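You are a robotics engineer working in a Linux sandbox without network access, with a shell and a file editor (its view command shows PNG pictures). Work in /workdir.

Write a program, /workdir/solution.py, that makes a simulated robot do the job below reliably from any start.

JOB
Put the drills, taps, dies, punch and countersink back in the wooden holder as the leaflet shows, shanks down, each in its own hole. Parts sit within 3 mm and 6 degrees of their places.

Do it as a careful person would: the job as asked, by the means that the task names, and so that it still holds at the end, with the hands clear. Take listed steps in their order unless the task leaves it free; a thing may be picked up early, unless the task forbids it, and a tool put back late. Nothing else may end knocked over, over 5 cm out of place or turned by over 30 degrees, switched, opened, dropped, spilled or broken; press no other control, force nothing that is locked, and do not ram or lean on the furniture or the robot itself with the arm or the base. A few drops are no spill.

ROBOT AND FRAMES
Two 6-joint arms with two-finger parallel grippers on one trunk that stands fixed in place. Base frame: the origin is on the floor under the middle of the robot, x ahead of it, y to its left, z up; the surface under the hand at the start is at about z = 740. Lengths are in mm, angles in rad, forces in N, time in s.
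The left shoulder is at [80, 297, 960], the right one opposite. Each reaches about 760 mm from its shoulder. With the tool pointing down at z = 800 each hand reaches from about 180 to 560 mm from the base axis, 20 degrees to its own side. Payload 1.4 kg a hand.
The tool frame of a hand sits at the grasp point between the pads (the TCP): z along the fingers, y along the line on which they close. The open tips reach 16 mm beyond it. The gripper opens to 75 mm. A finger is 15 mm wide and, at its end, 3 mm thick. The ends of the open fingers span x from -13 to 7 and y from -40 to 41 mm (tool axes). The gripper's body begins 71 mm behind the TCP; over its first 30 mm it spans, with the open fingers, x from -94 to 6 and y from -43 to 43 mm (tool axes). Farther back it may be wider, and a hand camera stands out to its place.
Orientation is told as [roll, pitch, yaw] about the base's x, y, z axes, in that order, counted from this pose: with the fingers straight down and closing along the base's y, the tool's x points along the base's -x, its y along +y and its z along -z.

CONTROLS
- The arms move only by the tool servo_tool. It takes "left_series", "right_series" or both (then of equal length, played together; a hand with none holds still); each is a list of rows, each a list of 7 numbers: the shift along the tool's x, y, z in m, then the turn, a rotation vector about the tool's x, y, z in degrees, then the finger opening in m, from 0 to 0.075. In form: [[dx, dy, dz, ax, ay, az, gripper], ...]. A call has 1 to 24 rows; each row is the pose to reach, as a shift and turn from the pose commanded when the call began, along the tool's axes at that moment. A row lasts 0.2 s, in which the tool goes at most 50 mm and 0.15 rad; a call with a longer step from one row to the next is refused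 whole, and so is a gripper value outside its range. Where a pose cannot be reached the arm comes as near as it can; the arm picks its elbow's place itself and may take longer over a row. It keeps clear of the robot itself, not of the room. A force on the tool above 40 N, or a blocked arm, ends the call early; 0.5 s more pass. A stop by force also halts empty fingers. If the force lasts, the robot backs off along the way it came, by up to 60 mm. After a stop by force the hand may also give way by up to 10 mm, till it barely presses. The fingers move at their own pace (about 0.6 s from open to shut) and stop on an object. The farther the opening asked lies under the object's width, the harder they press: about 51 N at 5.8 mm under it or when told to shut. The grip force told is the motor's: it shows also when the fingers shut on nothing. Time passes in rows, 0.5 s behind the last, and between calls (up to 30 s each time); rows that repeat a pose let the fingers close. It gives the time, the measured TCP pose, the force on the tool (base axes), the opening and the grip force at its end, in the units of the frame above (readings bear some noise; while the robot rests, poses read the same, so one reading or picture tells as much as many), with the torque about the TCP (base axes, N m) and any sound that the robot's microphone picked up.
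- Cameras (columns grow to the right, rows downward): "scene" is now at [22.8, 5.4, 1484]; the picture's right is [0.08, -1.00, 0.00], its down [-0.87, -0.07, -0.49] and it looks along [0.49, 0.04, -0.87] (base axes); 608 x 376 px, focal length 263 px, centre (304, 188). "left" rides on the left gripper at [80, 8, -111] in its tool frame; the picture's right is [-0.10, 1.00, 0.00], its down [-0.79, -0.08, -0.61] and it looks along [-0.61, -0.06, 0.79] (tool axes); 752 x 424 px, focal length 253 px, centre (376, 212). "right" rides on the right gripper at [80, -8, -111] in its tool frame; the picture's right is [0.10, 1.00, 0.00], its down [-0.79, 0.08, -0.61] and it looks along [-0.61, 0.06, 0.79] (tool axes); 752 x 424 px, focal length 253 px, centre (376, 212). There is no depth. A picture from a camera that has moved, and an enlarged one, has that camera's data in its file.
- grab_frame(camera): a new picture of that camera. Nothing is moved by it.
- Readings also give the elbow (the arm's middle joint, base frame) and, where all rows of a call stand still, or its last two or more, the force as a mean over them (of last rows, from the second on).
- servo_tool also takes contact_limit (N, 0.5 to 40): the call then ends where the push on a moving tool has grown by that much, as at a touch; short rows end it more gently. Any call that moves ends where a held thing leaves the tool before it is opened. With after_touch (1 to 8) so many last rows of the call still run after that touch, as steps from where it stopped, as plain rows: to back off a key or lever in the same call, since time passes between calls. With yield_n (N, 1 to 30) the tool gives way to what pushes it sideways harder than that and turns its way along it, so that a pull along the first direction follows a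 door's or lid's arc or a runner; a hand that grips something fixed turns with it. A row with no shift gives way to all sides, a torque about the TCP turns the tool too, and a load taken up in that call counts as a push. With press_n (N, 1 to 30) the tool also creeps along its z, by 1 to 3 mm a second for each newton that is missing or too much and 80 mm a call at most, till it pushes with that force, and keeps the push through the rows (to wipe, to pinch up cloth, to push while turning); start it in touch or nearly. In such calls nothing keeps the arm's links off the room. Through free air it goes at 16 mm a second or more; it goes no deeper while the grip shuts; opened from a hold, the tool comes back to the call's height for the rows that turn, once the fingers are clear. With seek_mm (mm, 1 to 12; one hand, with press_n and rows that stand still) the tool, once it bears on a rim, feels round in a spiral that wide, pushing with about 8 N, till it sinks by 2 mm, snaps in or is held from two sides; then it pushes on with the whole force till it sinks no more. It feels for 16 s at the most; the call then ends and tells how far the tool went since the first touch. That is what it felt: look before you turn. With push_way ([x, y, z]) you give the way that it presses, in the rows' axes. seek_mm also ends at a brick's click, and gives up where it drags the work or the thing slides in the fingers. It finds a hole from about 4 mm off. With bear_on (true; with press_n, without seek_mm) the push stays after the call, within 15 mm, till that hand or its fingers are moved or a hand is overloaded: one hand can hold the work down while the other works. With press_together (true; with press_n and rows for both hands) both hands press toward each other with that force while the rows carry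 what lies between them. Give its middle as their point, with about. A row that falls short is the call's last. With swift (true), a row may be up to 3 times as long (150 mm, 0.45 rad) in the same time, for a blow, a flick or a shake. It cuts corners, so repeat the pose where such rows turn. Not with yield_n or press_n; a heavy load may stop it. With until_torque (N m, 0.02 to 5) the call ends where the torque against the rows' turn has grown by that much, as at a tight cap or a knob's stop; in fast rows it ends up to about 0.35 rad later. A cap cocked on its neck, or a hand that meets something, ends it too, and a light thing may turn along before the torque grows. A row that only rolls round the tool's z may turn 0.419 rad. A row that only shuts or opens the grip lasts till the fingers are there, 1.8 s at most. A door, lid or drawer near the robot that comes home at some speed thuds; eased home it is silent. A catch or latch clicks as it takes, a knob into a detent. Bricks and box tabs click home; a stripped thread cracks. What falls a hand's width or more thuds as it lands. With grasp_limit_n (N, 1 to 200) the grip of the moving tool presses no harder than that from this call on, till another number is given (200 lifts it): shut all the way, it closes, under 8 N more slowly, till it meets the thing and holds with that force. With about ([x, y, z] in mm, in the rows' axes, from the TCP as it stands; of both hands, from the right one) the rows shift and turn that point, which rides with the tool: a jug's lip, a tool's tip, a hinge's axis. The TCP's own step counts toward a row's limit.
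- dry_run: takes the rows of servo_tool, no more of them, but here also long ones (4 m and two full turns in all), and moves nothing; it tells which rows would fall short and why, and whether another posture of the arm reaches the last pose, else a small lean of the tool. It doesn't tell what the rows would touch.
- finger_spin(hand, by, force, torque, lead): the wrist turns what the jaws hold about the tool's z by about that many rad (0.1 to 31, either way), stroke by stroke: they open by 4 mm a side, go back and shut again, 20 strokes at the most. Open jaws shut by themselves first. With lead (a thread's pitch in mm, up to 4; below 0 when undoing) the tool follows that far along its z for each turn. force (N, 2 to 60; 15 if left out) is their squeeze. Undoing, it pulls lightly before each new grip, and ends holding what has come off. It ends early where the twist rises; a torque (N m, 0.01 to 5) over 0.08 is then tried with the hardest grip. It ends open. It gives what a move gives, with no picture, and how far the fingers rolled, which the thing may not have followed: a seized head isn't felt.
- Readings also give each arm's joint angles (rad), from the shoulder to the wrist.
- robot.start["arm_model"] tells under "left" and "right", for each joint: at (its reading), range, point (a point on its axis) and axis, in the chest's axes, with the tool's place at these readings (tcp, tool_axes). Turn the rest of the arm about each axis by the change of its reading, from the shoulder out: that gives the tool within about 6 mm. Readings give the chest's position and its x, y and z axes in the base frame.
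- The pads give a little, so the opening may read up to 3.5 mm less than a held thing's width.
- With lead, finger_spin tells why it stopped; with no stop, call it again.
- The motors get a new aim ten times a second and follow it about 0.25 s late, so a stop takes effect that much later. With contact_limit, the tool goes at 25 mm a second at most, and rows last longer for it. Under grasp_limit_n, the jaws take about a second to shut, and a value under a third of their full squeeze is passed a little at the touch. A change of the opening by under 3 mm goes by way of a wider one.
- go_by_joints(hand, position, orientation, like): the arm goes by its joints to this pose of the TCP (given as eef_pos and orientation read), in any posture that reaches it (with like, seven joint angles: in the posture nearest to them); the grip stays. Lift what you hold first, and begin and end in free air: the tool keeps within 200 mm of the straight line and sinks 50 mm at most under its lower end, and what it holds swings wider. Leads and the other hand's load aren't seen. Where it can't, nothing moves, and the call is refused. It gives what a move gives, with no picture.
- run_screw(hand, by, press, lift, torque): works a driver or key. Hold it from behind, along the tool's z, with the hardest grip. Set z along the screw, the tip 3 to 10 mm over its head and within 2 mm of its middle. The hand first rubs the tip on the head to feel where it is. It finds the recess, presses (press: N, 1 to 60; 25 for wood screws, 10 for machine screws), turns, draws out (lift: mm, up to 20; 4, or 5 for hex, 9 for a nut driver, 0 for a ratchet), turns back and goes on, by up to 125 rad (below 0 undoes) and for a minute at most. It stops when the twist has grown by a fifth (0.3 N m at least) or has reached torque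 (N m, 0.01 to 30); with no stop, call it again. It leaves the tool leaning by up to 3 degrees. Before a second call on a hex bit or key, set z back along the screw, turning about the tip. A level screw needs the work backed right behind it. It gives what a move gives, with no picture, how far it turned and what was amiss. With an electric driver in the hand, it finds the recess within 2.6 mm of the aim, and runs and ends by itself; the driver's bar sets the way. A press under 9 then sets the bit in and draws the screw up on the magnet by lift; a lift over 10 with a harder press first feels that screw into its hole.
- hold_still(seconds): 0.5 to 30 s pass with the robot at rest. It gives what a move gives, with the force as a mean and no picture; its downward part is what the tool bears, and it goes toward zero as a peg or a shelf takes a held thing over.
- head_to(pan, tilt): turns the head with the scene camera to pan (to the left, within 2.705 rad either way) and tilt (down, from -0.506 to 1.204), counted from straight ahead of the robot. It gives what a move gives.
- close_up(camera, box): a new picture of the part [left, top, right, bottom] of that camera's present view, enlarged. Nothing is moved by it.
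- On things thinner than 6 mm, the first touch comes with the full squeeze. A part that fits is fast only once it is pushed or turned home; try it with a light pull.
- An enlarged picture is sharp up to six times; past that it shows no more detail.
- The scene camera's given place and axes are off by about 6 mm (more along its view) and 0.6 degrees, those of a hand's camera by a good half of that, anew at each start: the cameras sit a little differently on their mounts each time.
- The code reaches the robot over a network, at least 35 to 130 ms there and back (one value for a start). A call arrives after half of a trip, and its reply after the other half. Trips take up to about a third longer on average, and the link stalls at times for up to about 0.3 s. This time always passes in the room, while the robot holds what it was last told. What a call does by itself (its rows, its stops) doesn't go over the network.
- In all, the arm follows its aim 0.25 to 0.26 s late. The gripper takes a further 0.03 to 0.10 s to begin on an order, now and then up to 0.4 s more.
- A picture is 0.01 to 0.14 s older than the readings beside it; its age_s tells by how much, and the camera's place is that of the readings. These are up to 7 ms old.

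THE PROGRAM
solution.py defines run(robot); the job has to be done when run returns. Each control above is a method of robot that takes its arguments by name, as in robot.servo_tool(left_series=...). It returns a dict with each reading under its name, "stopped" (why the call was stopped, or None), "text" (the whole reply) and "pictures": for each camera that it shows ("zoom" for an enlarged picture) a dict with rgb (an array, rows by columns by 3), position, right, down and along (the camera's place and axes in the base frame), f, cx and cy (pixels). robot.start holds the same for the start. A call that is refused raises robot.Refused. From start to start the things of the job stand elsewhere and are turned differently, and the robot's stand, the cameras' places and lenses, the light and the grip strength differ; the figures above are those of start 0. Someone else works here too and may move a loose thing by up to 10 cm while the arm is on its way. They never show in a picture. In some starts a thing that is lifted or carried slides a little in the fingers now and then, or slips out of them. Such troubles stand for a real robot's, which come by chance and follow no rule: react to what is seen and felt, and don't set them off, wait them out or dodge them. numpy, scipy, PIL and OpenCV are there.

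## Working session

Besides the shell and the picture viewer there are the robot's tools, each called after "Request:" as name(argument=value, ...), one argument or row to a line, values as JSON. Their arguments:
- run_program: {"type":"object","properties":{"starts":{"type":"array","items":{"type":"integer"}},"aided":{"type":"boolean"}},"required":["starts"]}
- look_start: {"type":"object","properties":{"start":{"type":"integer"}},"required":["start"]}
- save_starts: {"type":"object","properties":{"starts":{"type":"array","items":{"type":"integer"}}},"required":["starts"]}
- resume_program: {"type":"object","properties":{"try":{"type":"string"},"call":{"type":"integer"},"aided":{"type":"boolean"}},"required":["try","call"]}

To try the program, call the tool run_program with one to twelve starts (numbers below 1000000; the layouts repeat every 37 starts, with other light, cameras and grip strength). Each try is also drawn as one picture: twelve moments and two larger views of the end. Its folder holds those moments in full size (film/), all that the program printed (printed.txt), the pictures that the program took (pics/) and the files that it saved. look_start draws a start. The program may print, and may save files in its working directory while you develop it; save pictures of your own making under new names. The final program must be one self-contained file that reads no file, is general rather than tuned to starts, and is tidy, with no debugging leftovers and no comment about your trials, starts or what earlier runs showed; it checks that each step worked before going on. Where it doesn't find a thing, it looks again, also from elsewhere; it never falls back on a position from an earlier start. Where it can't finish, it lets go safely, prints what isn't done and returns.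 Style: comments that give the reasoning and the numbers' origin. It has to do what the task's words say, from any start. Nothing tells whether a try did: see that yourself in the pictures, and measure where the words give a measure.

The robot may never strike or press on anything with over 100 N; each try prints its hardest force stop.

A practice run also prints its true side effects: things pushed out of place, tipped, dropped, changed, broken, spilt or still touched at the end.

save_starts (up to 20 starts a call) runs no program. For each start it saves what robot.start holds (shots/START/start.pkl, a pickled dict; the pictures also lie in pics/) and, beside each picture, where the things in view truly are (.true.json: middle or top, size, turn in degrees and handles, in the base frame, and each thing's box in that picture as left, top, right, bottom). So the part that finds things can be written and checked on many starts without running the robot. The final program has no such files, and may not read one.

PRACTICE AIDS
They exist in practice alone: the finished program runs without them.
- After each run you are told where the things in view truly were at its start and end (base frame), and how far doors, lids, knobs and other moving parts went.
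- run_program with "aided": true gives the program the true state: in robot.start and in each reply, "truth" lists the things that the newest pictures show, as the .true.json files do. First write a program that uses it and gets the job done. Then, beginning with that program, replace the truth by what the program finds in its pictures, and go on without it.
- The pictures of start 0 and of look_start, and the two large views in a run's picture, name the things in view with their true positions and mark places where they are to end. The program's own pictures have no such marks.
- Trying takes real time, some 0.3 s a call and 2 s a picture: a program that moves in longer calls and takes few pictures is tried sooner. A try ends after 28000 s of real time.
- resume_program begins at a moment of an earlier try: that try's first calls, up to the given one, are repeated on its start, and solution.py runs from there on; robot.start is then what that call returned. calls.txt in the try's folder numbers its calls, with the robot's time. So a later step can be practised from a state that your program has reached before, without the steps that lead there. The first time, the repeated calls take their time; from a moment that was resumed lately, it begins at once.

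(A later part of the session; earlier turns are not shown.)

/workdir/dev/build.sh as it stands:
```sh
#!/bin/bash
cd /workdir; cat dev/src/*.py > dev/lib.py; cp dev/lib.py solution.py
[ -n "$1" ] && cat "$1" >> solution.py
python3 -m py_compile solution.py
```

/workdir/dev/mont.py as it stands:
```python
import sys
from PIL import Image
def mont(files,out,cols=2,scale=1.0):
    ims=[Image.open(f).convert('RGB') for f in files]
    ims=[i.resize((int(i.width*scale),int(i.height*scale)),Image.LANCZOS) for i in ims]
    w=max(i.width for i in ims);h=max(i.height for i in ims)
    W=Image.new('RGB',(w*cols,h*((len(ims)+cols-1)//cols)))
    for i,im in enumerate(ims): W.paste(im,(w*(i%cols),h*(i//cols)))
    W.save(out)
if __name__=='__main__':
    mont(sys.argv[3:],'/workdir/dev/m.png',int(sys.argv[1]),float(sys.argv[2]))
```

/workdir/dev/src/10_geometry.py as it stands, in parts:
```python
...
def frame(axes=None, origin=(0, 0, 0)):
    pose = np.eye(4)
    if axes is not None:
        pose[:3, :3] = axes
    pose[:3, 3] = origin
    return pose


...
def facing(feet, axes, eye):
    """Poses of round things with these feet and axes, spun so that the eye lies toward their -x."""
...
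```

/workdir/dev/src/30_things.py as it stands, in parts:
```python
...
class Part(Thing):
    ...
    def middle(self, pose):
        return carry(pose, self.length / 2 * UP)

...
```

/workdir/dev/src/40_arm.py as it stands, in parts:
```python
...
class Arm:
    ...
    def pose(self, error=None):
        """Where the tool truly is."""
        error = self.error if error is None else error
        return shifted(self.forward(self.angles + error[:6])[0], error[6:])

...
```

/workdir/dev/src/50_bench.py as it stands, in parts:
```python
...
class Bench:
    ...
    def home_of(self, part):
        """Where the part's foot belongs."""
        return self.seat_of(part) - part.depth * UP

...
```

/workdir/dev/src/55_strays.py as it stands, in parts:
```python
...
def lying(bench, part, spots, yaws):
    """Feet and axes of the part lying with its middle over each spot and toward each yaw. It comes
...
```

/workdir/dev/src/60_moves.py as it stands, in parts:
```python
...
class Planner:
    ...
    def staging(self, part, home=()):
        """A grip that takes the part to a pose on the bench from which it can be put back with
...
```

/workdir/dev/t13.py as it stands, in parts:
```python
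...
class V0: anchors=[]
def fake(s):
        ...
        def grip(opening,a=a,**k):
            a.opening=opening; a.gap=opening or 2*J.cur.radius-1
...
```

Request:
run_program(
  starts=[1000,1001,1003,1008,1011,1020,1024,1031,1033,1026],
  aided=false,
)

```text
start 1000: the program ran to its end; ended at 527 s after 693 calls; force stops 0; side effects: none; picture: runs/036_start1000/film.png
truly, at the start (base frame, mm): smallest twist drill middle [456.0, 143.0, 782.0], turned -100.0 degrees; smallest thread tap middle [377.0, 200.0, 773.0], turned -60.0 degrees; small twist drill middle [370.0, 158.0, 784.0], turned -20.0 degrees; small thread tap middle [464.0, 184.0, 780.0], turned 20.0 degrees; large twist drill middle [507.0, 176.0, 789.0], turned 60.0 degrees; large thread tap middle [500.0, 135.0, 782.0], turned 100.0 degrees; largest twist drill middle [334.0, 207.0, 798.0], turned 140.0 degrees; largest thread tap middle [413.0, 150.0, 785.0], turned 180.0 degrees; red dot punch middle [420.0, 192.0, 789.0], turned -140.0 degrees; gold countersink middle [371.0, 298.0, 767.0], turned 131.0 degrees; smallest thread die middle [383.0, -20.0, 744.0], turned 73.0 degrees; small thread die middle [545.0, -213.0, 745.0], turned 22.0 degrees; large thread die middle [518.0, -280.0, 747.0], turned 86.0 degrees; largest thread die middle [371.0, -174.0, 749.0], turned -91.0 degrees; white wash rack middle [417.0, 171.0, 752.0], turned -100.0 degrees; door lever middle [139.0, 472.0, 1021.0], turned to -0.0 degrees (shut 0.0, open 40.0)
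truly, at the end (base frame, mm): smallest twist drill middle [542.0, 83.0, 785.0], turned -101.0 degrees; smallest thread tap middle [500.0, 83.0, 776.0], turned -68.0 degrees; small twist drill middle [542.0, 38.0, 787.0], turned -24.0 degrees; small thread tap middle [500.0, 37.0, 783.0], turned 7.0 degrees; large twist drill middle [542.0, -14.0, 792.0], turned 43.0 degrees; large thread tap middle [500.0, -15.0, 785.0], turned 85.0 degrees; largest twist drill middle [542.0, -73.0, 802.0], turned 125.0 degrees; largest thread tap middle [500.0, -72.0, 788.0], turned 173.0 degrees; red dot punch middle [542.0, -126.0, 792.0], turned -154.0 degrees; gold countersink middle [500.0, -126.0, 775.0], turned 110.0 degrees; smallest thread die middle [453.0, 84.0, 759.0], turned 97.0 degrees; small thread die middle [452.0, 38.0, 760.0], turned 52.0 degrees; large thread die middle [452.0, -14.0, 762.0], turned 110.0 degrees; largest thread die middle [453.0, -72.0, 764.0], turned -92.0 degrees; white wash rack middle [416.0, 172.0, 752.0], turned -100.0 degrees; pin link middle [345.0, -428.0, 760.0], turned -83.0 degrees
truly, parts that move: door lever turns from 0 (shut) to 40 (open) degrees: -0 at the start, -0 to -0 on the way, -0 at the end
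All the parts are in the holder.

start 1001: the program ran to its end; ended at 545 s after 610 calls; force stops 0; side effects: none; picture: runs/036_start1001/film.png
truly, at the start (base frame, mm): smallest twist drill middle [276.0, 536.0, 782.0], turned -11.0 degrees; smallest thread tap middle [218.0, 458.0, 773.0], turned 29.0 degrees; small twist drill middle [259.0, 450.0, 784.0], turned 69.0 degrees; small thread tap middle [235.0, 545.0, 780.0], turned 109.0 degrees; large twist drill middle [244.0, 588.0, 789.0], turned 149.0 degrees; large thread tap middle [285.0, 579.0, 782.0], turned -171.0 degrees; largest twist drill middle [209.0, 415.0, 798.0], turned -131.0 degrees; largest thread tap middle [267.0, 493.0, 785.0], turned -91.0 degrees; red dot punch middle [226.0, 501.0, 789.0], turned -51.0 degrees; gold countersink middle [469.0, 405.0, 767.0], turned 19.0 degrees; smallest thread die middle [759.0, 187.0, 744.0], turned -43.0 degrees; small thread die middle [525.0, 111.0, 745.0], turned 154.0 degrees; large thread die middle [459.0, 152.0, 747.0], turned -140.0 degrees; largest thread die middle [613.0, 167.0, 749.0], turned -92.0 degrees; white wash rack middle [247.0, 497.0, 752.0], turned -11.0 degrees; door lever middle [-165.0, 432.0, 1021.0], turned to -0.0 degrees (shut 0.0, open 40.0)
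truly, at the end (base frame, mm): smallest twist drill middle [395.0, 443.0, 785.0], turned -37.0 degrees; smallest thread tap middle [365.0, 413.0, 776.0], turned -37.0 degrees; small twist drill middle [427.0, 410.0, 787.0], turned 17.0 degrees; small thread tap middle [398.0, 380.0, 783.0], turned 86.0 degrees; large twist drill middle [464.0, 373.0, 792.0], turned 100.0 degrees; large thread tap middle [435.0, 344.0, 785.0], turned 143.0 degrees; largest twist drill middle [505.0, 333.0, 802.0], turned 141.0 degrees; largest thread tap middle [475.0, 303.0, 788.0], turned -145.0 degrees; red dot punch middle [543.0, 295.0, 792.0], turned -115.0 degrees; gold countersink middle [513.0, 264.0, 775.0], turned -50.0 degrees; smallest thread die middle [331.0, 379.0, 759.0], turned -28.0 degrees; small thread die middle [364.0, 347.0, 760.0], turned -164.0 degrees; large thread die middle [401.0, 310.0, 762.0], turned -67.0 degrees; largest thread die middle [442.0, 268.0, 764.0], turned -53.0 degrees; leaflet middle [586.0, 432.0, 887.0], turned -46.0 degrees; white wash rack middle [246.0, 497.0, 752.0], turned -11.0 degrees
truly, parts that move: door lever turns from 0 (shut) to 40 (open) degrees: -0 at the start, -0 to -0 on the way, -0 at the end
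Setback: the M8 die cannot be put in as it is held.
Setback: the M8 die cannot be put in as it is held.
All the parts are in the holder.

start 1003: the program ran to its end; ended at 438 s after 539 calls; force stops 0; side effects: none; picture: runs/036_start1003/film.png
truly, at the start (base frame, mm): smallest twist drill middle [397.0, 244.0, 782.0], turned -54.0 degrees; smallest thread tap middle [301.0, 226.0, 773.0], turned -14.0 degrees; small twist drill middle [326.0, 192.0, 784.0], turned 26.0 degrees; small thread tap middle [373.0, 278.0, 780.0], turned 66.0 degrees; large twist drill middle [408.0, 304.0, 789.0], turned 106.0 degrees; large thread tap middle [433.0, 270.0, 782.0], turned 146.0 degrees; largest twist drill middle [266.0, 200.0, 798.0], turned -174.0 degrees; largest thread tap middle [362.0, 218.0, 785.0], turned -134.0 degrees; red dot punch middle [337.0, 252.0, 789.0], turned -94.0 degrees; gold countersink middle [205.0, 201.0, 767.0], turned -40.0 degrees; smallest thread die middle [277.0, -27.0, 744.0], turned -96.0 degrees; small thread die middle [422.0, -141.0, 745.0], turned 82.0 degrees; large thread die middle [246.0, 48.0, 747.0], turned -156.0 degrees; largest thread die middle [356.0, -125.0, 749.0], turned -116.0 degrees; white wash rack middle [349.0, 235.0, 752.0], turned -54.0 degrees; leaflet middle [545.0, 60.0, 887.0], turned -89.0 degrees
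truly, at the end (base frame, mm): smallest twist drill middle [442.0, 134.0, 785.0], turned -48.0 degrees; smallest thread tap middle [400.0, 134.0, 776.0], turned -23.0 degrees; small twist drill middle [442.0, 88.0, 787.0], turned 19.0 degrees; small thread tap middle [400.0, 88.0, 783.0], turned 40.0 degrees; large twist drill middle [442.0, 36.0, 792.0], turned 71.0 degrees; large thread tap middle [400.0, 36.0, 785.0], turned 113.0 degrees; largest twist drill middle [442.0, -23.0, 802.0], turned 160.0 degrees; largest thread tap middle [400.0, -23.0, 788.0], turned -152.0 degrees; red dot punch middle [442.0, -76.0, 792.0], turned -98.0 degrees; gold countersink middle [400.0, -77.0, 775.0], turned 35.0 degrees; smallest thread die middle [352.0, 134.0, 759.0], turned -111.0 degrees; small thread die middle [352.0, 88.0, 760.0], turned 60.0 degrees; large thread die middle [352.0, 35.0, 762.0], turned -105.0 degrees; largest thread die middle [352.0, -22.0, 764.0], turned 169.0 degrees; white wash rack middle [349.0, 235.0, 752.0], turned -54.0 degrees; pin link middle [313.0, -384.0, 760.0], turned -95.0 degrees
truly, parts that move: door lever turns from 0 (shut) to 40 (open) degrees: -0 at the start, -0 to -0 on the way, -0 at the end
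All the parts are in the holder.

start 1008: the program ran to its end; ended at 407 s after 486 calls; force stops 0; side effects: none; picture: runs/036_start1008/film.png
truly, at the start (base frame, mm): smallest twist drill middle [453.0, 226.0, 782.0], turned -120.0 degrees; smallest thread tap middle [398.0, 306.0, 773.0], turned -80.0 degrees; small twist drill middle [377.0, 270.0, 784.0], turned -40.0 degrees; small thread tap middle [474.0, 263.0, 780.0], turned 0.0 degrees; large twist drill middle [512.0, 241.0, 789.0], turned 40.0 degrees; large thread tap middle [492.0, 205.0, 782.0], turned 80.0 degrees; largest twist drill middle [359.0, 328.0, 798.0], turned 120.0 degrees; largest thread tap middle [415.0, 248.0, 785.0], turned 160.0 degrees; red dot punch middle [436.0, 285.0, 789.0], turned -160.0 degrees; gold countersink middle [270.0, 115.0, 767.0], turned -53.0 degrees; smallest thread die middle [350.0, 96.0, 744.0], turned 47.0 degrees; small thread die middle [287.0, -126.0, 745.0], turned -143.0 degrees; large thread die middle [492.0, -165.0, 747.0], turned -46.0 degrees; largest thread die middle [328.0, 18.0, 749.0], turned 24.0 degrees; white wash rack middle [426.0, 266.0, 752.0], turned -120.0 degrees; door lever middle [89.0, 522.0, 1021.0], turned to -0.0 degrees (shut 0.0, open 40.0)
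truly, at the end (base frame, mm): smallest twist drill middle [492.0, 133.0, 785.0], turned -130.0 degrees; smallest thread tap middle [450.0, 133.0, 776.0], turned -102.0 degrees; small twist drill middle [492.0, 88.0, 787.0], turned -60.0 degrees; small thread tap middle [450.0, 87.0, 783.0], turned -22.0 degrees; large twist drill middle [492.0, 35.0, 792.0], turned 16.0 degrees; large thread tap middle [450.0, 35.0, 785.0], turned 59.0 degrees; largest twist drill middle [492.0, -22.0, 802.0], turned 79.0 degrees; largest thread tap middle [450.0, -22.0, 788.0], turned 140.0 degrees; red dot punch middle [492.0, -76.0, 792.0], turned -178.0 degrees; gold countersink middle [450.0, -76.0, 775.0], turned -6.0 degrees; smallest thread die middle [402.0, 133.0, 759.0], turned 25.0 degrees; small thread die middle [402.0, 89.0, 760.0], turned -162.0 degrees; large thread die middle [403.0, 36.0, 762.0], turned -59.0 degrees; largest thread die middle [402.0, -23.0, 764.0], turned 13.0 degrees; white wash rack middle [425.0, 266.0, 752.0], turned -120.0 degrees; pin link middle [295.0, -378.0, 760.0], turned -83.0 degrees
truly, parts that move: door lever turns from 0 (shut) to 40 (open) degrees: -0 at the start, -0 to -0 on the way, -0 at the end
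All the parts are in the holder.

start 1011: the program ran to its end; ended at 478 s after 584 calls; force stops 0; side effects: none; picture: runs/036_start1011/film.png
truly, at the start (base frame, mm): smallest twist drill middle [544.0, 198.0, 782.0], turned -108.0 degrees; smallest thread tap middle [474.0, 266.0, 773.0], turned -68.0 degrees; small twist drill middle [460.0, 226.0, 784.0], turned -28.0 degrees; small thread tap middle [557.0, 238.0, 780.0], turned 12.0 degrees; large twist drill middle [599.0, 224.0, 789.0], turned 52.0 degrees; large thread tap middle [585.0, 184.0, 782.0], turned 92.0 degrees; largest twist drill middle [432.0, 280.0, 798.0], turned 132.0 degrees; largest thread tap middle [502.0, 212.0, 785.0], turned 172.0 degrees; red dot punch middle [515.0, 252.0, 789.0], turned -148.0 degrees; gold countersink middle [459.0, 35.0, 767.0], turned -1.0 degrees; smallest thread die middle [650.0, -182.0, 744.0], turned -32.0 degrees; small thread die middle [508.0, -248.0, 745.0], turned 81.0 degrees; large thread die middle [614.0, -325.0, 747.0], turned 49.0 degrees; largest thread die middle [467.0, -83.0, 749.0], turned 51.0 degrees; door lever middle [239.0, 472.0, 1021.0], turned to -0.0 degrees (shut 0.0, open 40.0); white wash rack middle [509.0, 232.0, 752.0], turned -108.0 degrees
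truly, at the end (base frame, mm): smallest twist drill middle [642.0, 84.0, 785.0], turned 173.0 degrees; smallest thread tap middle [600.0, 84.0, 776.0], turned -86.0 degrees; small twist drill middle [642.0, 38.0, 787.0], turned -41.0 degrees; small thread tap middle [600.0, 37.0, 783.0], turned -7.0 degrees; large twist drill middle [642.0, -15.0, 792.0], turned 31.0 degrees; large thread tap middle [600.0, -15.0, 785.0], turned 74.0 degrees; largest twist drill middle [642.0, -72.0, 802.0], turned 102.0 degrees; largest thread tap middle [600.0, -73.0, 788.0], turned 149.0 degrees; red dot punch middle [642.0, -127.0, 792.0], turned -173.0 degrees; gold countersink middle [600.0, -127.0, 775.0], turned -24.0 degrees; smallest thread die middle [552.0, 83.0, 759.0], turned -5.0 degrees; small thread die middle [552.0, 38.0, 760.0], turned 108.0 degrees; large thread die middle [553.0, -14.0, 762.0], turned 82.0 degrees; largest thread die middle [553.0, -73.0, 764.0], turned 38.0 degrees; door lever middle [239.0, 472.0, 1021.0], turned to -0.0 degrees (shut 0.0, open 40.0); white wash rack middle [508.0, 232.0, 752.0], turned -108.0 degrees
truly, parts that move: door lever turns from 0 (shut) to 40 (open) degrees: -0 at the start, -0 to -0 on the way, -0 at the end
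Setback: the 6.8 mm drill is not where it was.
All the parts are in the holder.

start 1020: the program ran to its end; ended at 537 s after 631 calls; force stops 0; side effects: none; picture: runs/036_start1020/film.png
truly, at the start (base frame, mm): smallest twist drill middle [570.0, 198.0, 782.0], turned -94.0 degrees; smallest thread tap middle [485.0, 246.0, 773.0], turned -54.0 degrees; small twist drill middle [482.0, 204.0, 784.0], turned -14.0 degrees; small thread tap middle [573.0, 240.0, 780.0], turned 26.0 degrees; large twist drill middle [617.0, 236.0, 789.0], turned 66.0 degrees; large thread tap middle [614.0, 194.0, 782.0], turned 106.0 degrees; largest twist drill middle [441.0, 249.0, 798.0], turned 146.0 degrees; largest thread tap middle [526.0, 201.0, 785.0], turned -174.0 degrees; red dot punch middle [529.0, 243.0, 789.0], turned -134.0 degrees; gold countersink middle [419.0, 117.0, 767.0], turned 84.0 degrees; smallest thread die middle [567.0, -243.0, 744.0], turned 119.0 degrees; small thread die middle [477.0, 21.0, 745.0], turned 38.0 degrees; large thread die middle [645.0, -282.0, 747.0], turned -64.0 degrees; largest thread die middle [478.0, -79.0, 749.0], turned -4.0 degrees; white wash rack middle [528.0, 222.0, 752.0], turned -94.0 degrees; door lever middle [239.0, 472.0, 1021.0], turned to -0.0 degrees (shut 0.0, open 40.0)
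truly, at the end (base frame, mm): smallest twist drill middle [642.0, 84.0, 785.0], turned -103.0 degrees; smallest thread tap middle [600.0, 84.0, 776.0], turned -67.0 degrees; small twist drill middle [642.0, 38.0, 787.0], turned -27.0 degrees; small thread tap middle [600.0, 38.0, 783.0], turned 6.0 degrees; large twist drill middle [642.0, -14.0, 792.0], turned 44.0 degrees; large thread tap middle [600.0, -14.0, 785.0], turned 86.0 degrees; largest twist drill middle [642.0, -72.0, 802.0], turned 118.0 degrees; largest thread tap middle [600.0, -72.0, 788.0], turned 163.0 degrees; red dot punch middle [530.0, -222.0, 745.0], turned 32.0 degrees; gold countersink middle [600.0, -126.0, 775.0], turned 82.0 degrees; smallest thread die middle [552.0, 85.0, 759.0], turned 150.0 degrees; small thread die middle [552.0, 37.0, 760.0], turned 41.0 degrees; large thread die middle [552.0, -14.0, 762.0], turned -40.0 degrees; largest thread die middle [552.0, -71.0, 764.0], turned -17.0 degrees; door lever middle [239.0, 472.0, 1021.0], turned to -0.0 degrees (shut 0.0, open 40.0); white wash rack middle [527.0, 222.0, 752.0], turned -94.0 degrees
truly, parts that move: door lever turns from 0 (shut) to 40 (open) degrees: -0 at the start, -0 to -0 on the way, -0 at the end
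Setback: the punch cannot be put in as it is held.
Setback: the punch cannot be put in as it is held.
Setback: the punch is not where it was.
Setback: the punch is not between the fingers.
Setback: the left arm was stopped: stopped in row 1 (left hand): the held thing left the tool; the commanded pose is now the measured one.
Setback: the M8 die cannot be put in as it is held.
Setback: the M8 die cannot be put in as it is held.
Not done: the punch is not in its place.

start 1024: the program ran to its end; ended at 468 s after 575 calls; force stops 0; side effects: none; picture: runs/036_start1024/film.png
truly, at the start (base frame, mm): smallest twist drill middle [546.0, 179.0, 782.0], turned -102.0 degrees; smallest thread tap middle [469.0, 239.0, 773.0], turned -62.0 degrees; small twist drill middle [460.0, 198.0, 784.0], turned -22.0 degrees; small thread tap middle [555.0, 221.0, 780.0], turned 18.0 degrees; large twist drill middle [598.0, 211.0, 789.0], turned 58.0 degrees; large thread tap middle [589.0, 170.0, 782.0], turned 98.0 degrees; largest twist drill middle [426.0, 249.0, 798.0], turned 138.0 degrees; largest thread tap middle [503.0, 189.0, 785.0], turned 178.0 degrees; red dot punch middle [512.0, 230.0, 789.0], turned -142.0 degrees; gold countersink middle [580.0, 324.0, 767.0], turned -72.0 degrees; smallest thread die middle [552.0, -186.0, 744.0], turned 172.0 degrees; small thread die middle [567.0, -259.0, 745.0], turned -7.0 degrees; large thread die middle [402.0, -43.0, 747.0], turned -151.0 degrees; largest thread die middle [671.0, -345.0, 749.0], turned 58.0 degrees; door lever middle [239.0, 472.0, 1021.0], turned to -0.0 degrees (shut 0.0, open 40.0); pin link middle [445.0, -428.0, 760.0], turned -83.0 degrees
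truly, at the end (base frame, mm): smallest twist drill middle [642.0, 83.0, 785.0], turned -109.0 degrees; smallest thread tap middle [600.0, 83.0, 776.0], turned -74.0 degrees; small twist drill middle [642.0, 38.0, 787.0], turned -34.0 degrees; small thread tap middle [600.0, 37.0, 783.0], turned 1.0 degrees; large twist drill middle [641.0, -14.0, 792.0], turned 41.0 degrees; large thread tap middle [600.0, -15.0, 785.0], turned 75.0 degrees; largest twist drill middle [642.0, -73.0, 802.0], turned 114.0 degrees; largest thread tap middle [600.0, -72.0, 788.0], turned 158.0 degrees; red dot punch middle [642.0, -127.0, 792.0], turned -169.0 degrees; gold countersink middle [600.0, -126.0, 775.0], turned -103.0 degrees; smallest thread die middle [551.0, 84.0, 759.0], turned -163.0 degrees; small thread die middle [552.0, 38.0, 760.0], turned 23.0 degrees; large thread die middle [552.0, -15.0, 762.0], turned -164.0 degrees; largest thread die middle [553.0, -72.0, 764.0], turned 88.0 degrees; white wash rack middle [506.0, 209.0, 752.0], turned -102.0 degrees; pin link middle [445.0, -428.0, 760.0], turned -83.0 degrees
truly, parts that move: door lever turns from 0 (shut) to 40 (open) degrees: -0 at the start, -0 to -0 on the way, -0 at the end
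Setback: the M12 die is not where it was.
All the parts are in the holder.

start 1031: the program ran to its end; ended at 455 s after 563 calls; force stops 0; side effects: none; picture: runs/036_start1031/film.png
truly, at the start (base frame, mm): smallest twist drill middle [547.0, 181.0, 782.0], turned -99.0 degrees; smallest thread tap middle [467.0, 236.0, 773.0], turned -59.0 degrees; small twist drill middle [460.0, 195.0, 784.0], turned -19.0 degrees; small thread tap middle [554.0, 223.0, 780.0], turned 21.0 degrees; large twist drill middle [597.0, 216.0, 789.0], turned 61.0 degrees; large thread tap middle [591.0, 175.0, 782.0], turned 101.0 degrees; largest twist drill middle [423.0, 243.0, 798.0], turned 141.0 degrees; largest thread tap middle [504.0, 188.0, 785.0], turned -179.0 degrees; red dot punch middle [510.0, 230.0, 789.0], turned -139.0 degrees; gold countersink middle [470.0, -180.0, 767.0], turned 125.0 degrees; smallest thread die middle [690.0, -240.0, 744.0], turned 10.0 degrees; small thread die middle [422.0, -93.0, 745.0], turned 69.0 degrees; large thread die middle [624.0, -322.0, 747.0], turned 160.0 degrees; largest thread die middle [442.0, 11.0, 749.0], turned 140.0 degrees; white wash rack middle [507.0, 209.0, 752.0], turned -99.0 degrees; door lever middle [239.0, 472.0, 1021.0], turned to -0.0 degrees (shut 0.0, open 40.0)
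truly, at the end (base frame, mm): smallest twist drill middle [642.0, 84.0, 785.0], turned -105.0 degrees; smallest thread tap middle [600.0, 83.0, 776.0], turned -71.0 degrees; small twist drill middle [642.0, 37.0, 787.0], turned -29.0 degrees; small thread tap middle [600.0, 38.0, 783.0], turned 3.0 degrees; large twist drill middle [642.0, -14.0, 792.0], turned 42.0 degrees; large thread tap middle [600.0, -14.0, 785.0], turned 84.0 degrees; largest twist drill middle [642.0, -73.0, 802.0], turned 116.0 degrees; largest thread tap middle [600.0, -72.0, 788.0], turned 161.0 degrees; red dot punch middle [642.0, -126.0, 792.0], turned -167.0 degrees; gold countersink middle [600.0, -127.0, 775.0], turned 127.0 degrees; smallest thread die middle [552.0, 84.0, 759.0], turned 43.0 degrees; small thread die middle [552.0, 38.0, 760.0], turned 73.0 degrees; large thread die middle [552.0, -14.0, 762.0], turned -178.0 degrees; largest thread die middle [552.0, -73.0, 764.0], turned 115.0 degrees; door lever middle [239.0, 472.0, 1021.0], turned to -0.0 degrees (shut 0.0, open 40.0); white wash rack middle [506.0, 209.0, 752.0], turned -99.0 degrees
truly, parts that move: door lever turns from 0 (shut) to 40 (open) degrees: -0 at the start, -0 to -0 on the way, -0 at the end
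Setback: the M8 die cannot be put in as it is held.
Setback: the M8 die cannot be put in as it is held.
All the parts are in the holder.

start 1033: the program ran to its end; ended at 438 s after 532 calls; force stops 0; side effects: none; picture: runs/036_start1033/film.png
truly, at the start (base frame, mm): smallest twist drill middle [493.0, 194.0, 782.0], turned -100.0 degrees; smallest thread tap middle [414.0, 251.0, 773.0], turned -60.0 degrees; small twist drill middle [407.0, 210.0, 784.0], turned -20.0 degrees; small thread tap middle [501.0, 235.0, 780.0], turned 20.0 degrees; large twist drill middle [544.0, 227.0, 789.0], turned 60.0 degrees; large thread tap middle [537.0, 186.0, 782.0], turned 100.0 degrees; largest twist drill middle [371.0, 259.0, 798.0], turned 140.0 degrees; largest thread tap middle [450.0, 202.0, 785.0], turned 180.0 degrees; red dot punch middle [458.0, 243.0, 789.0], turned -140.0 degrees; gold countersink middle [393.0, 321.0, 767.0], turned -57.0 degrees; smallest thread die middle [416.0, 50.0, 744.0], turned 108.0 degrees; small thread die middle [439.0, 112.0, 745.0], turned -144.0 degrees; large thread die middle [477.0, -305.0, 747.0], turned 141.0 degrees; largest thread die middle [438.0, -53.0, 749.0], turned 107.0 degrees; white wash rack middle [454.0, 222.0, 752.0], turned -100.0 degrees; door lever middle [189.0, 522.0, 1021.0], turned to -0.0 degrees (shut 0.0, open 40.0)
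truly, at the end (base frame, mm): smallest twist drill middle [592.0, 134.0, 785.0], turned -103.0 degrees; smallest thread tap middle [550.0, 133.0, 776.0], turned -70.0 degrees; small twist drill middle [592.0, 88.0, 787.0], turned -27.0 degrees; small thread tap middle [550.0, 87.0, 783.0], turned 4.0 degrees; large twist drill middle [592.0, 36.0, 792.0], turned 42.0 degrees; large thread tap middle [550.0, 36.0, 785.0], turned 84.0 degrees; largest twist drill middle [592.0, -23.0, 802.0], turned 116.0 degrees; largest thread tap middle [550.0, -22.0, 788.0], turned 160.0 degrees; red dot punch middle [592.0, -77.0, 792.0], turned -163.0 degrees; gold countersink middle [550.0, -76.0, 775.0], turned -89.0 degrees; smallest thread die middle [502.0, 133.0, 759.0], turned 123.0 degrees; small thread die middle [502.0, 87.0, 760.0], turned -173.0 degrees; large thread die middle [502.0, 36.0, 762.0], turned 170.0 degrees; largest thread die middle [502.0, -22.0, 764.0], turned 125.0 degrees; white wash rack middle [453.0, 222.0, 752.0], turned -100.0 degrees; pin link middle [395.0, -378.0, 760.0], turned -83.0 degrees
truly, parts that move: door lever turns from 0 (shut) to 40 (open) degrees: -0 at the start, -0 to -0 on the way, -0 at the end
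All the parts are in the holder.

start 1026: the program ran to its end; ended at 402 s after 492 calls; force stops 0; side effects: none; picture: runs/036_start1026/film.png
truly, at the start (base frame, mm): smallest twist drill middle [471.0, 216.0, 782.0], turned -85.0 degrees; smallest thread tap middle [380.0, 250.0, 773.0], turned -45.0 degrees; small twist drill middle [383.0, 208.0, 784.0], turned -5.0 degrees; small thread tap middle [467.0, 258.0, 780.0], turned 35.0 degrees; large twist drill middle [511.0, 261.0, 789.0], turned 75.0 degrees; large thread tap middle [515.0, 219.0, 782.0], turned 115.0 degrees; largest twist drill middle [336.0, 246.0, 798.0], turned 155.0 degrees; largest thread tap middle [427.0, 212.0, 785.0], turned -165.0 degrees; red dot punch middle [423.0, 254.0, 789.0], turned -125.0 degrees; gold countersink middle [636.0, 158.0, 767.0], turned -3.0 degrees; smallest thread die middle [392.0, -148.0, 744.0], turned -145.0 degrees; small thread die middle [383.0, -50.0, 745.0], turned -48.0 degrees; large thread die middle [359.0, -231.0, 747.0], turned -169.0 degrees; largest thread die middle [498.0, -213.0, 749.0], turned -40.0 degrees; white wash rack middle [425.0, 233.0, 752.0], turned -85.0 degrees; door lever middle [139.0, 472.0, 1021.0], turned to -0.0 degrees (shut 0.0, open 40.0)
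truly, at the end (base frame, mm): smallest twist drill middle [542.0, 83.0, 785.0], turned -97.0 degrees; smallest thread tap middle [500.0, 83.0, 776.0], turned -62.0 degrees; small twist drill middle [543.0, 38.0, 787.0], turned -17.0 degrees; small thread tap middle [500.0, 37.0, 783.0], turned 10.0 degrees; large thread tap middle [500.0, -15.0, 785.0], turned 90.0 degrees; largest twist drill middle [542.0, -73.0, 802.0], turned 128.0 degrees; largest thread tap middle [500.0, -73.0, 788.0], turned 179.0 degrees; red dot punch middle [542.0, -127.0, 792.0], turned -148.0 degrees; gold countersink middle [500.0, -126.0, 775.0], turned -12.0 degrees; smallest thread die middle [453.0, 84.0, 759.0], turned -135.0 degrees; small thread die middle [452.0, 38.0, 760.0], turned -35.0 degrees; large thread die middle [451.0, -14.0, 762.0], turned -155.0 degrees; largest thread die middle [452.0, -73.0, 764.0], turned -32.0 degrees; white wash rack middle [425.0, 233.0, 752.0], turned -85.0 degrees; pin link middle [345.0, -428.0, 760.0], turned -83.0 degrees; door lever middle [139.0, 472.0, 1021.0], turned to -0.0 degrees (shut 0.0, open 40.0)
truly, parts that move: door lever turns from 0 (shut) to 40 (open) degrees: -0 at the start, -0 to -0 on the way, -0 at the end
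All the parts are in the holder.
```

View /workdir/runs/036_start1020/film.png

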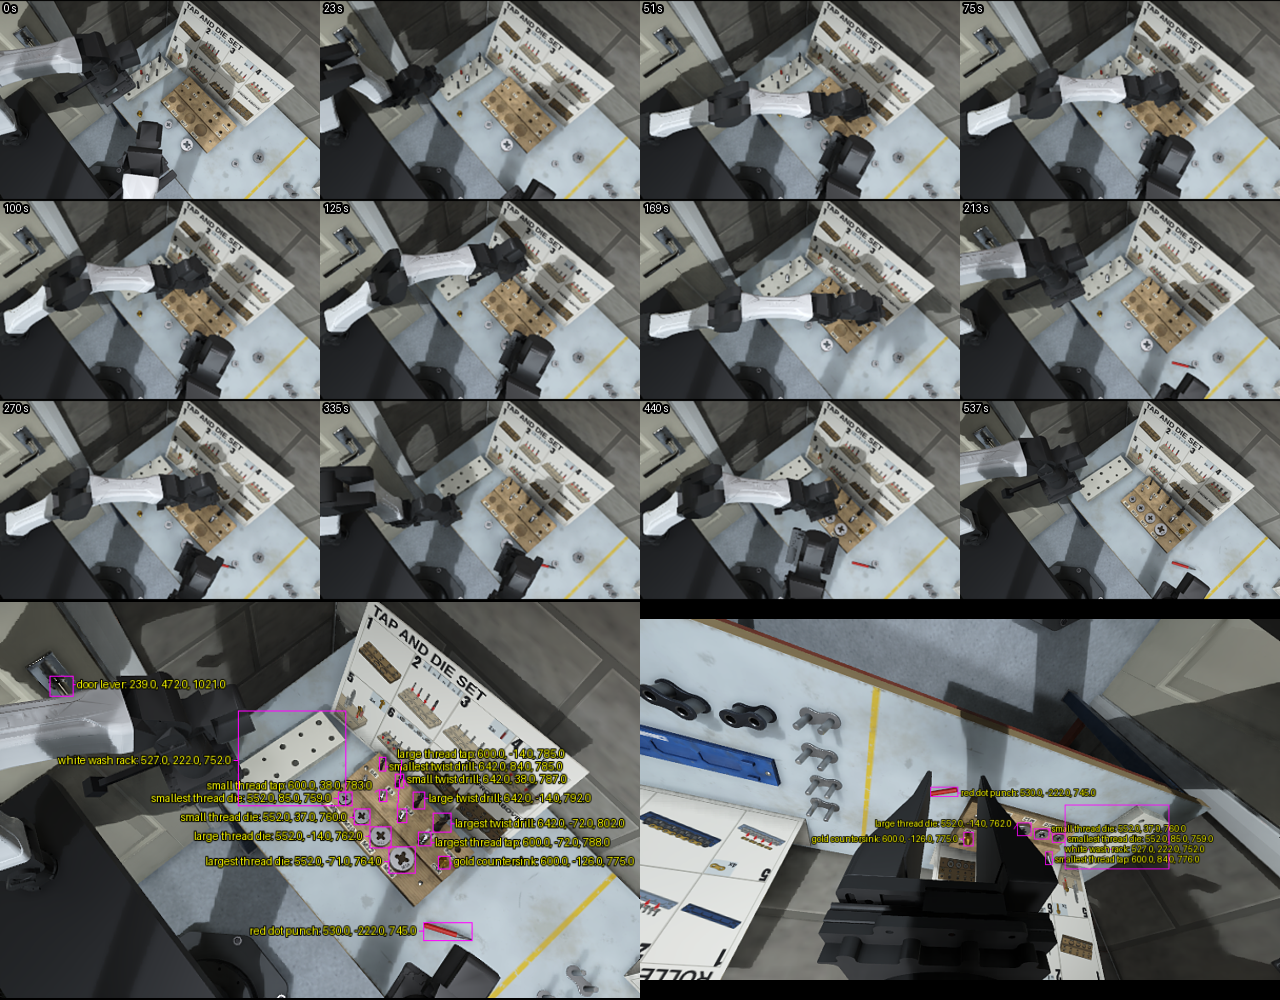

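```bash
cd /workdir/runs/036_start1020; ls | head; ls film; ls pics | wc -l; head -5 calls.txt | cut -c1-250; grep -n -i "left the tool" calls.txt | cut -c1-200
```

```text
calls.txt
film
film.png
pics
printed.txt
solution.py
00_0s.png
01_23s.png
02_51s.png
03_75s.png
04_100s.png
05_125s.png
06_169s.png
07_213s.png
08_270s.png
09_335s.png
10_440s.png
11_537s.png
628
1 1.5 s servo_tool
2 1.6 s close_up
3 3.5 s servo_tool
4 3.5 s close_up
5 3.7 s grab_frame
```

```bash
cd /workdir/dev; ./build.sh dev/harness.py; cat t24.py; cat t13.py | head -70; ls ../runs/036_start1020/pics | tail -4
```

```text
# kinematic test with a random lying peg: t24.py first last
from t13 import *
def setup(n):
    rng=np.random.default_rng(n); s=int(rng.integers(37)); k=int(rng.integers(10)); J=fake(s); B=J.bench; p=B.parts[k]
    if p.place is None: return None
    for q in B.parts[:k]: q.place='seat'; q.pose=frame(None,B.home_of(q))
    a,b=p.pose[:3,3].copy(),B.home_of(p); p.place='loose'
    while True:
        u=rng.choice([0,1,rng.random()]); yaw=rng.random()*2*np.pi
        c=a+u*(b-a)+np.r_[np.cos(yaw),np.sin(yaw),0]*p.length*.45+np.r_[rng.normal(size=2)*rng.choice([5,40]),0]
        p.pose=facing(*lying(B,p,c[None],np.array([yaw])),c+(1,0,1000))[0]
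        O=Obstacles(B,[p]); sk=carry(p.pose,p.skin)
        if cdist(sk,O.points).min()>3 and tilt(p.pose)>65 and tilt(p.pose)<115 and all(so.clearance(carry(inverse(B.leaflet.pose),sk),5)>1 for so in B.leaflet.solids) and carry(inverse(B.holder.pose),sk)[:,0].min()>-215: break
    return J,B,p,s
if __name__=='__main__':
  for n in (range(int(sys.argv[1]),int(sys.argv[2])) if len(sys.argv)==3 else map(int,sys.argv[1:])):
    r=setup(n)
    if not r: continue
    J,B,p,s=r; lib.TRACE.clear(); t=time.time(); m=carry(inverse(B.holder.pose),p.middle(p.pose)).round(); yaw=round(np.degrees(bearing(p.pose[:3,2]))); e=''
    try: J.put_back(p)
    except Exception as x: e=repr(x)+str([f.name for f in traceback.extract_tb(x.__traceback__)[2:-1]])
    sb=[l[8:30] for l in lib.TRACE if 'SETB' in l]; st=sum('staging' in l for l in lib.TRACE)
    if p.place=='seat' and not sb: print('ok',st,round(time.time()-t),flush=True)
    else: print('FAIL' if p.place!='seat' else 'hick',n,'L',s,p.name,m,yaw,round(tilt(p.pose)),p.place,st,round(time.time()-t),len(sb),sb[:2],e,flush=True)
# kinematic dry test of the job logic (no vision, perfect arms); t13.py [-d] LAYOUTS  (-d: random drops)
from t10 import *
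import traceback,random
class V0: anchors=[]
def fake(s):
    B=world(s); J=Job(B.robot); J.bench=B; J.planner=Planner(B); J.stats=dict(moves=0,solo=0,way=0,minapart=999)
    if 'leaflet' not in truth(s): B.leaflet.pose=B.holder.pose@frame(None,(100,-100,0))
    for a in B.arms:
        def move(*targets,opening=None,a=a,**k):
            J.stats['moves']+=1
            if opening is not None and not a.load: a.opening=a.gap=opening
            for p in poses_along([a.pose(),*targets],20):
                a.angles,room=a.angles_for(p,a.angles)
                if room<0: raise RuntimeError('unreachable')
                J.stats['minapart']=min(J.stats['minapart'],round(J.planner.apart(a,a.angles)))
            if k.get('touching') and targets[-1][2,3]<800: a.angles=a.angles_for(shifted(targets[-1],1.5*UP),a.angles)[0]
            return True
        def grip(opening,a=a,**k):
            a.opening=opening; a.gap=opening or 2*J.cur.radius-1
        a.move,a.grip=move,grip
        a.move(frame(hand_axes(0,5),(290,230*np.sign(a.base[1]),970)),opening=60)
    J.stats['minapart']=999
    B.look=lambda *a,**k:V0; J.sight=lambda *a:None
    def gauge(arm,lookers): J.stats['solo']+=len(lookers)<2
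    J.gauge=gauge; J.track=lambda a,l:(a.pose()@a.hold)[:3,3]
    def check(p,l): p.place='seat'
    J.check=check; J.review=lambda:True; J.search=lambda *a:None
    _pick=J.pick
    def pick(p,*a): J.cur=p; return _pick(p,*a)
    J.pick=pick
    mw=J.planner.make_way
    def make_way(*a): J.stats['way']+=1; return mw(*a)
    J.planner.make_way=make_way
    return J
if __name__=='__main__':
  for s in map(int,sys.argv[1:]):
    J=fake(s); t=time.time(); lib.TRACE.clear(); J.find_holder=lambda:True
    try: J.work()
    except Exception as e: print(traceback.format_exc()[-700:])
    print(s,*[f'{k} {v}' for k,v in J.stats.items()],round(time.time()-t),'left',[p.name for p in J.bench.parts if p.place not in('seat',None)],[l for l in lib.TRACE if 'SETB' in l or 'staging' in l][:5],flush=True)
671_zoom.json
671_zoom.png
674_zoom.json
674_zoom.png
```

```bash
cd /workdir/dev; export OMP_NUM_THREADS=1; cat t10.py | head -30; cat > t50.py <<'EOF'
from t13 import *
def case(k_done, yaw, c=(530,-222,0)):
    J=fake(21); B=J.bench; p=B.parts[4]
    for q in B.parts[:k_done]:
        if q is not p: q.place='seat'; q.pose=frame(None,B.home_of(q))
    p.place='loose'; c=np.array(c,float)
    p.pose=facing(*lying(B,p,c[None],np.radians([yaw])),c+(1,0,1000))[0]
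    return J,B,p
if __name__=='__main__':
  for k in (4,14):
    for yaw in (-58,-45):
        J,B,p=case(k,yaw); t=time.time()
        g=J.planner.grip(p,p.pose,frame(None,B.home_of(p))); up=J.planner.grip(p,p.pose,None); s=J.planner.staging(p)
        print(k,yaw,B.holder.pose[:2,3],bool(g),bool(up),s and (s[0][0].side,p.middle(s[1]).round()),round(time.time()-t))
EOF
python3 t50.py
```

```text
# offline planning over all layouts, from true positions
from t7 import *
H=json.load(open('holders2.json')); H['6']=[474,135,0]
PEG=dict(zip(['14 mm drill','10.2 mm drill'],['largest twist drill','large twist drill']))
def world(s):
    r=Fake(); r.start=pickle.load(open(f'/workdir/shots/{s}/start.pkl','rb')); B=Bench(r); T=truth(s)
    h=H[str(s)]; B.holder.pose=flat_frame(h[0],h[1],740,np.radians(h[2]))
    a,b=[np.array(T[n]['centre'][:2]) for n in PEG.values()]; R=flat_frame(0,0,740,bearing(b-a)); R[:2,3]=(a+b)/2-R[:2,:2]@(0,21); B.rack.pose=R
    L=T.get('leaflet'); 
    B.leaflet.pose=flat_frame(*L['centre'][:2],740,np.radians(L['yaw']+90))@frame(None,(-60.5,0,0)) if L else B.holder.pose@frame(None,(62,-100,0))
    for p in B.parts:
        if p.racked: p.place='rack'
        elif NAMES[p.name] in T: p.place="loose"; p.pose=flat_frame(*T[NAMES[p.name]]['centre'][:2],740)
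    B.rack.put(R); B.things(); return B
if __name__=='__main__':
  for s in map(int,sys.argv[1:]):
    B=world(s); P=Planner(B); t=time.time(); o=[]
    for p in B.parts:
        if p.place is None: o.append('?'); continue
        seat=B.seat_of(p)-p.depth*UP
        g=P.grip(p,p.pose[:3,3],seat); sc=float(lib.TRACE[-1].split(p.name)[1].split()[0])
        o.append(f"{g[0].side[0]}{np.degrees(np.arcsin(-g[1][0,2])):.0f}:{sc:.0f}" if g else 'NONE')
        p.place='seat'; p.pose=frame(None,seat)
    print(s,' '.join(o),round(time.time()-t),flush=True)
4 -58 [588.22  84.61] True True ('right', array([ 485., -225.,  745.])) 2
4 -45 [588.22  84.61] True True ('right', array([ 485., -225.,  745.])) 2
14 -58 [588.22  84.61] True True ('right', array([ 510., -225.,  745.])) 2
14 -45 [588.22  84.61] False True ('right', array([ 510., -225.,  745.])) 3
```

Request:
run_program(
  starts=[1020],
  aided=true,
)

```text
start 1020: the program ran to its end; ended at 481 s after 592 calls; force stops 0; side effects: none; picture: runs/037_start1020/film.png
truly, at the start (base frame, mm): smallest twist drill middle [570.0, 198.0, 782.0], turned -94.0 degrees; smallest thread tap middle [485.0, 246.0, 773.0], turned -54.0 degrees; small twist drill middle [482.0, 204.0, 784.0], turned -14.0 degrees; small thread tap middle [573.0, 240.0, 780.0], turned 26.0 degrees; large twist drill middle [617.0, 236.0, 789.0], turned 66.0 degrees; large thread tap middle [614.0, 194.0, 782.0], turned 106.0 degrees; largest twist drill middle [441.0, 249.0, 798.0], turned 146.0 degrees; largest thread tap middle [526.0, 201.0, 785.0], turned -174.0 degrees; red dot punch middle [529.0, 243.0, 789.0], turned -134.0 degrees; gold countersink middle [419.0, 117.0, 767.0], turned 84.0 degrees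; smallest thread die middle [567.0, -243.0, 744.0], turned 119.0 degrees; small thread die middle [477.0, 21.0, 745.0], turned 38.0 degrees; large thread die middle [645.0, -282.0, 747.0], turned -64.0 degrees; largest thread die middle [478.0, -79.0, 749.0], turned -4.0 degrees; white wash rack middle [528.0, 222.0, 752.0], turned -94.0 degrees; door lever middle [239.0, 472.0, 1021.0], turned to -0.0 degrees (shut 0.0, open 40.0)
truly, at the end (base frame, mm): smallest twist drill middle [642.0, 84.0, 785.0], turned -103.0 degrees; smallest thread tap middle [600.0, 84.0, 776.0], turned -69.0 degrees; small twist drill middle [642.0, 38.0, 787.0], turned -27.0 degrees; small thread tap middle [600.0, 38.0, 783.0], turned 2.0 degrees; large twist drill middle [642.0, -14.0, 792.0], turned 44.0 degrees; large thread tap middle [600.0, -14.0, 785.0], turned 86.0 degrees; largest twist drill middle [642.0, -72.0, 802.0], turned 115.0 degrees; largest thread tap middle [600.0, -73.0, 788.0], turned 163.0 degrees; red dot punch middle [642.0, -126.0, 792.0], turned -165.0 degrees; gold countersink middle [600.0, -126.0, 775.0], turned 82.0 degrees; smallest thread die middle [552.0, 84.0, 759.0], turned 162.0 degrees; small thread die middle [553.0, 38.0, 760.0], turned 45.0 degrees; large thread die middle [553.0, -14.0, 762.0], turned -47.0 degrees; largest thread die middle [552.0, -72.0, 764.0], turned -5.0 degrees; door lever middle [239.0, 472.0, 1021.0], turned to -0.0 degrees (shut 0.0, open 40.0); white wash rack middle [527.0, 221.0, 752.0], turned -94.0 degrees
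truly, parts that move: door lever turns from 0 (shut) to 40 (open) degrees: -0 at the start, -0 to -0 on the way, -0 at the end
Setback: the M16 die is not where it was.
Setback: the M10 die cannot be put in as it is held.
Setback: the M10 die cannot be put in as it is held.
Setback: the M8 die cannot be put in as it is held.
Setback: the M8 die cannot be put in as it is held.
All the parts are in the holder.
calls 592 clock 481 real 811 seated 14 setbacks 5 lost 0
```

```bash
cd /workdir/runs/036_start1020; awk '$2>125 && $2<230 {printf "%s:%s:%s ", $1,$2,substr($4,1,1)}' calls.txt; echo; ls pics | grep png | awk -F_ '$1>150 && $1<275' | sed 's/.png//' | tr '\n' ' '; echo; cd /workdir/dev; grep -n -B12 "SETBACK the M10 die cannot" ../runs/037_start1020/trace.txt | grep -v orient | head -14 | cut -c1-150;  grep -n -B14 "SETBACK the M8 die cannot" ../runs/037_start1020/trace.txt | grep -v orient | head -12 | cut -c1-150
```

```text
163:125.1:s 164:125.2:g 165:127.4:s 166:127.5:g 167:127.6:c 168:127.7:c 169:129.4:s 170:129.4:c 171:129.5:c 172:131.3:s 173:131.4:c 174:131.5:c 175:133.3:s 176:133.4:c 177:133.5:c 178:135.3:s 179:135.3:c 180:135.4:c 181:136.4:s 182:136.5:c 183:137.7:s 184:137.8:c 185:139.1:s 186:140.3:s 187:140.4:c 188:140.5:c 189:142.3:s 190:144.7:s 191:145.5:s 192:145.5:g 193:145.6:c 194:146.4:s 195:148.0:s 196:148.0:c 197:149.6:s 198:150.8:s 199:154.2:s 200:155.4:s 201:159.0:s 202:159.8:s 203:159.8:g 204:162.2:s 205:162.3:g 206:162.4:c 207:162.5:c 208:163.8:s 209:165.0:s 210:166.2:s 211:169.3:s 212:171.5:s 213:171.5:g 214:173.1:s 215:173.2:g 216:174.6:s 217:175.9:s 218:176.9:s 219:180.7:s 220:180.7:g 221:182.2:s 222:182.2:g 223:184.7:s 224:184.8:g 225:184.9:c 226:185.9:s 227:188.1:s 228:191.0:s 229:191.1:g 230:191.1:g 231:193.2:c 232:193.2:c 233:193.4:c 234:193.5:c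 235:198.1:s 236:198.8:s 237:198.9:g 238:199.0:c 239:199.8:s 240:201.4:s 241:201.4:g 242:203.0:s 243:204.8:s 244:205.7:s 245:206.7:s 246:209.5:s 247:209.6:g 248:213.4:s 249:213.5:g 250:215.7:s 251:218.8:s 252:218.9:g 253:219.0:g 254:221.1:c 255:221.2:c 256:221.4:c 257:221.5:c 258:227.7:s 259:227.8:g 260:227.9:c 261:228.7:s 262:229.9:s 263:229.9:c 
151_zoom 153_zoom 154_zoom 157_zoom 159_zoom 161_zoom 163_zoom 167_zoom 168_zoom 172_left 173_zoom 177_zoom 184_left 186_right 187_zoom 188_zoom 190_zoom 191_zoom 193_zoom 194_zoom 197_zoom 198_zoom 200_zoom 201_zoom 203_zoom 205_zoom 208_zoom 210_zoom 214_left 215_zoom 219_zoom 227_left 229_right 230_zoom 231_zoom 238_left 240_left 246_left 248_right 250_right 251_zoom 256_right 257_left 258_zoom 259_zoom 260_zoom 261_zoom 264_right 265_zoom 269_right 
495-#465 examine M10 die [-124.89 -61.73 -0] [-0 0 -0.01] [0.92 1]
496-#465 die 0.06
497-#465 pick miss [0.2 0.35 2.23]
499-#467 examine M10 die [-124.67 -61.89 -0] [-0.01 -0 0] [0.93 1]
500-#467 die 0.13
501-#467 pick miss [-3.76 2.45 -5.04]
503-#469 examine M10 die [-124.76 -61.72 -0] [-0.01 0 0] [0.92 1]
504-#469 die 0.07
505-#469 pick miss [2.63 0.34 3.02]
506-#470 gap M10 die 28.6
507:#471 SETBACK the M10 die cannot be put in as it is held
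508:#473 SETBACK the M10 die cannot be put in as it is held
552-#520 examine M8 die [-34.75 -328.16 0] [-0.07 -0.03 0.03] [0.91 1]
553-#520 die 0.26
555-#523 examine M8 die [-35.19 -327.8 -0] [-0.1 0.11 -0.04] [0.81 1]
556-#523 die 0.38
557-#523 pick miss [0.96 0.2 2.6]
559-#525 examine M8 die [-35.3 -327.73 0] [-0.2 -0.17 0.19] [0.86 1]
560-#525 die 0.39
561-#525 pick miss [0.98 0.26 -0.31]
562-#526 gap M8 die 23.5
565-#533 load [0.33] [-0.49 -1.21 2.53] [-3.6 1.96]
566:#533 SETBACK the M8 die cannot be put in as it is held
567:#535 SETBACK the M8 die cannot be put in as it is held
```

```bash
cd /workdir/dev; P=../runs/036_start1020/pics; ls $P | grep png | awk -F_ '$1>268 && $1<310' | sed 's/.png//' | tr '\n' ' '; cat $P/256_right.json; python3 mont.py 4 0.42 $P/{227_left,229_right,230_zoom,238_left,240_left,246_left,248_right,251_zoom,256_right,257_left,258_zoom,259_zoom,260_zoom,261_zoom,264_right,265_zoom}.png
```

```text
269_right 275_left 278_right 281_right 282_left 283_zoom 284_zoom 285_zoom 286_zoom 289_left 290_zoom 293_zoom 298_left 300_right 301_zoom 302_zoom 305_zoom 306_zoom 308_zoom 309_zoom {"position": [364.7, -240.9, 1022.6], "right": [-0.3778, 0.9253, -0.0341], "down": [0.6155, 0.2785, 0.7372], "along": [0.6916, 0.2576, -0.6748], "f": 253.3, "cx": 376.0, "cy": 212.0, "age_s": 0.023}
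```

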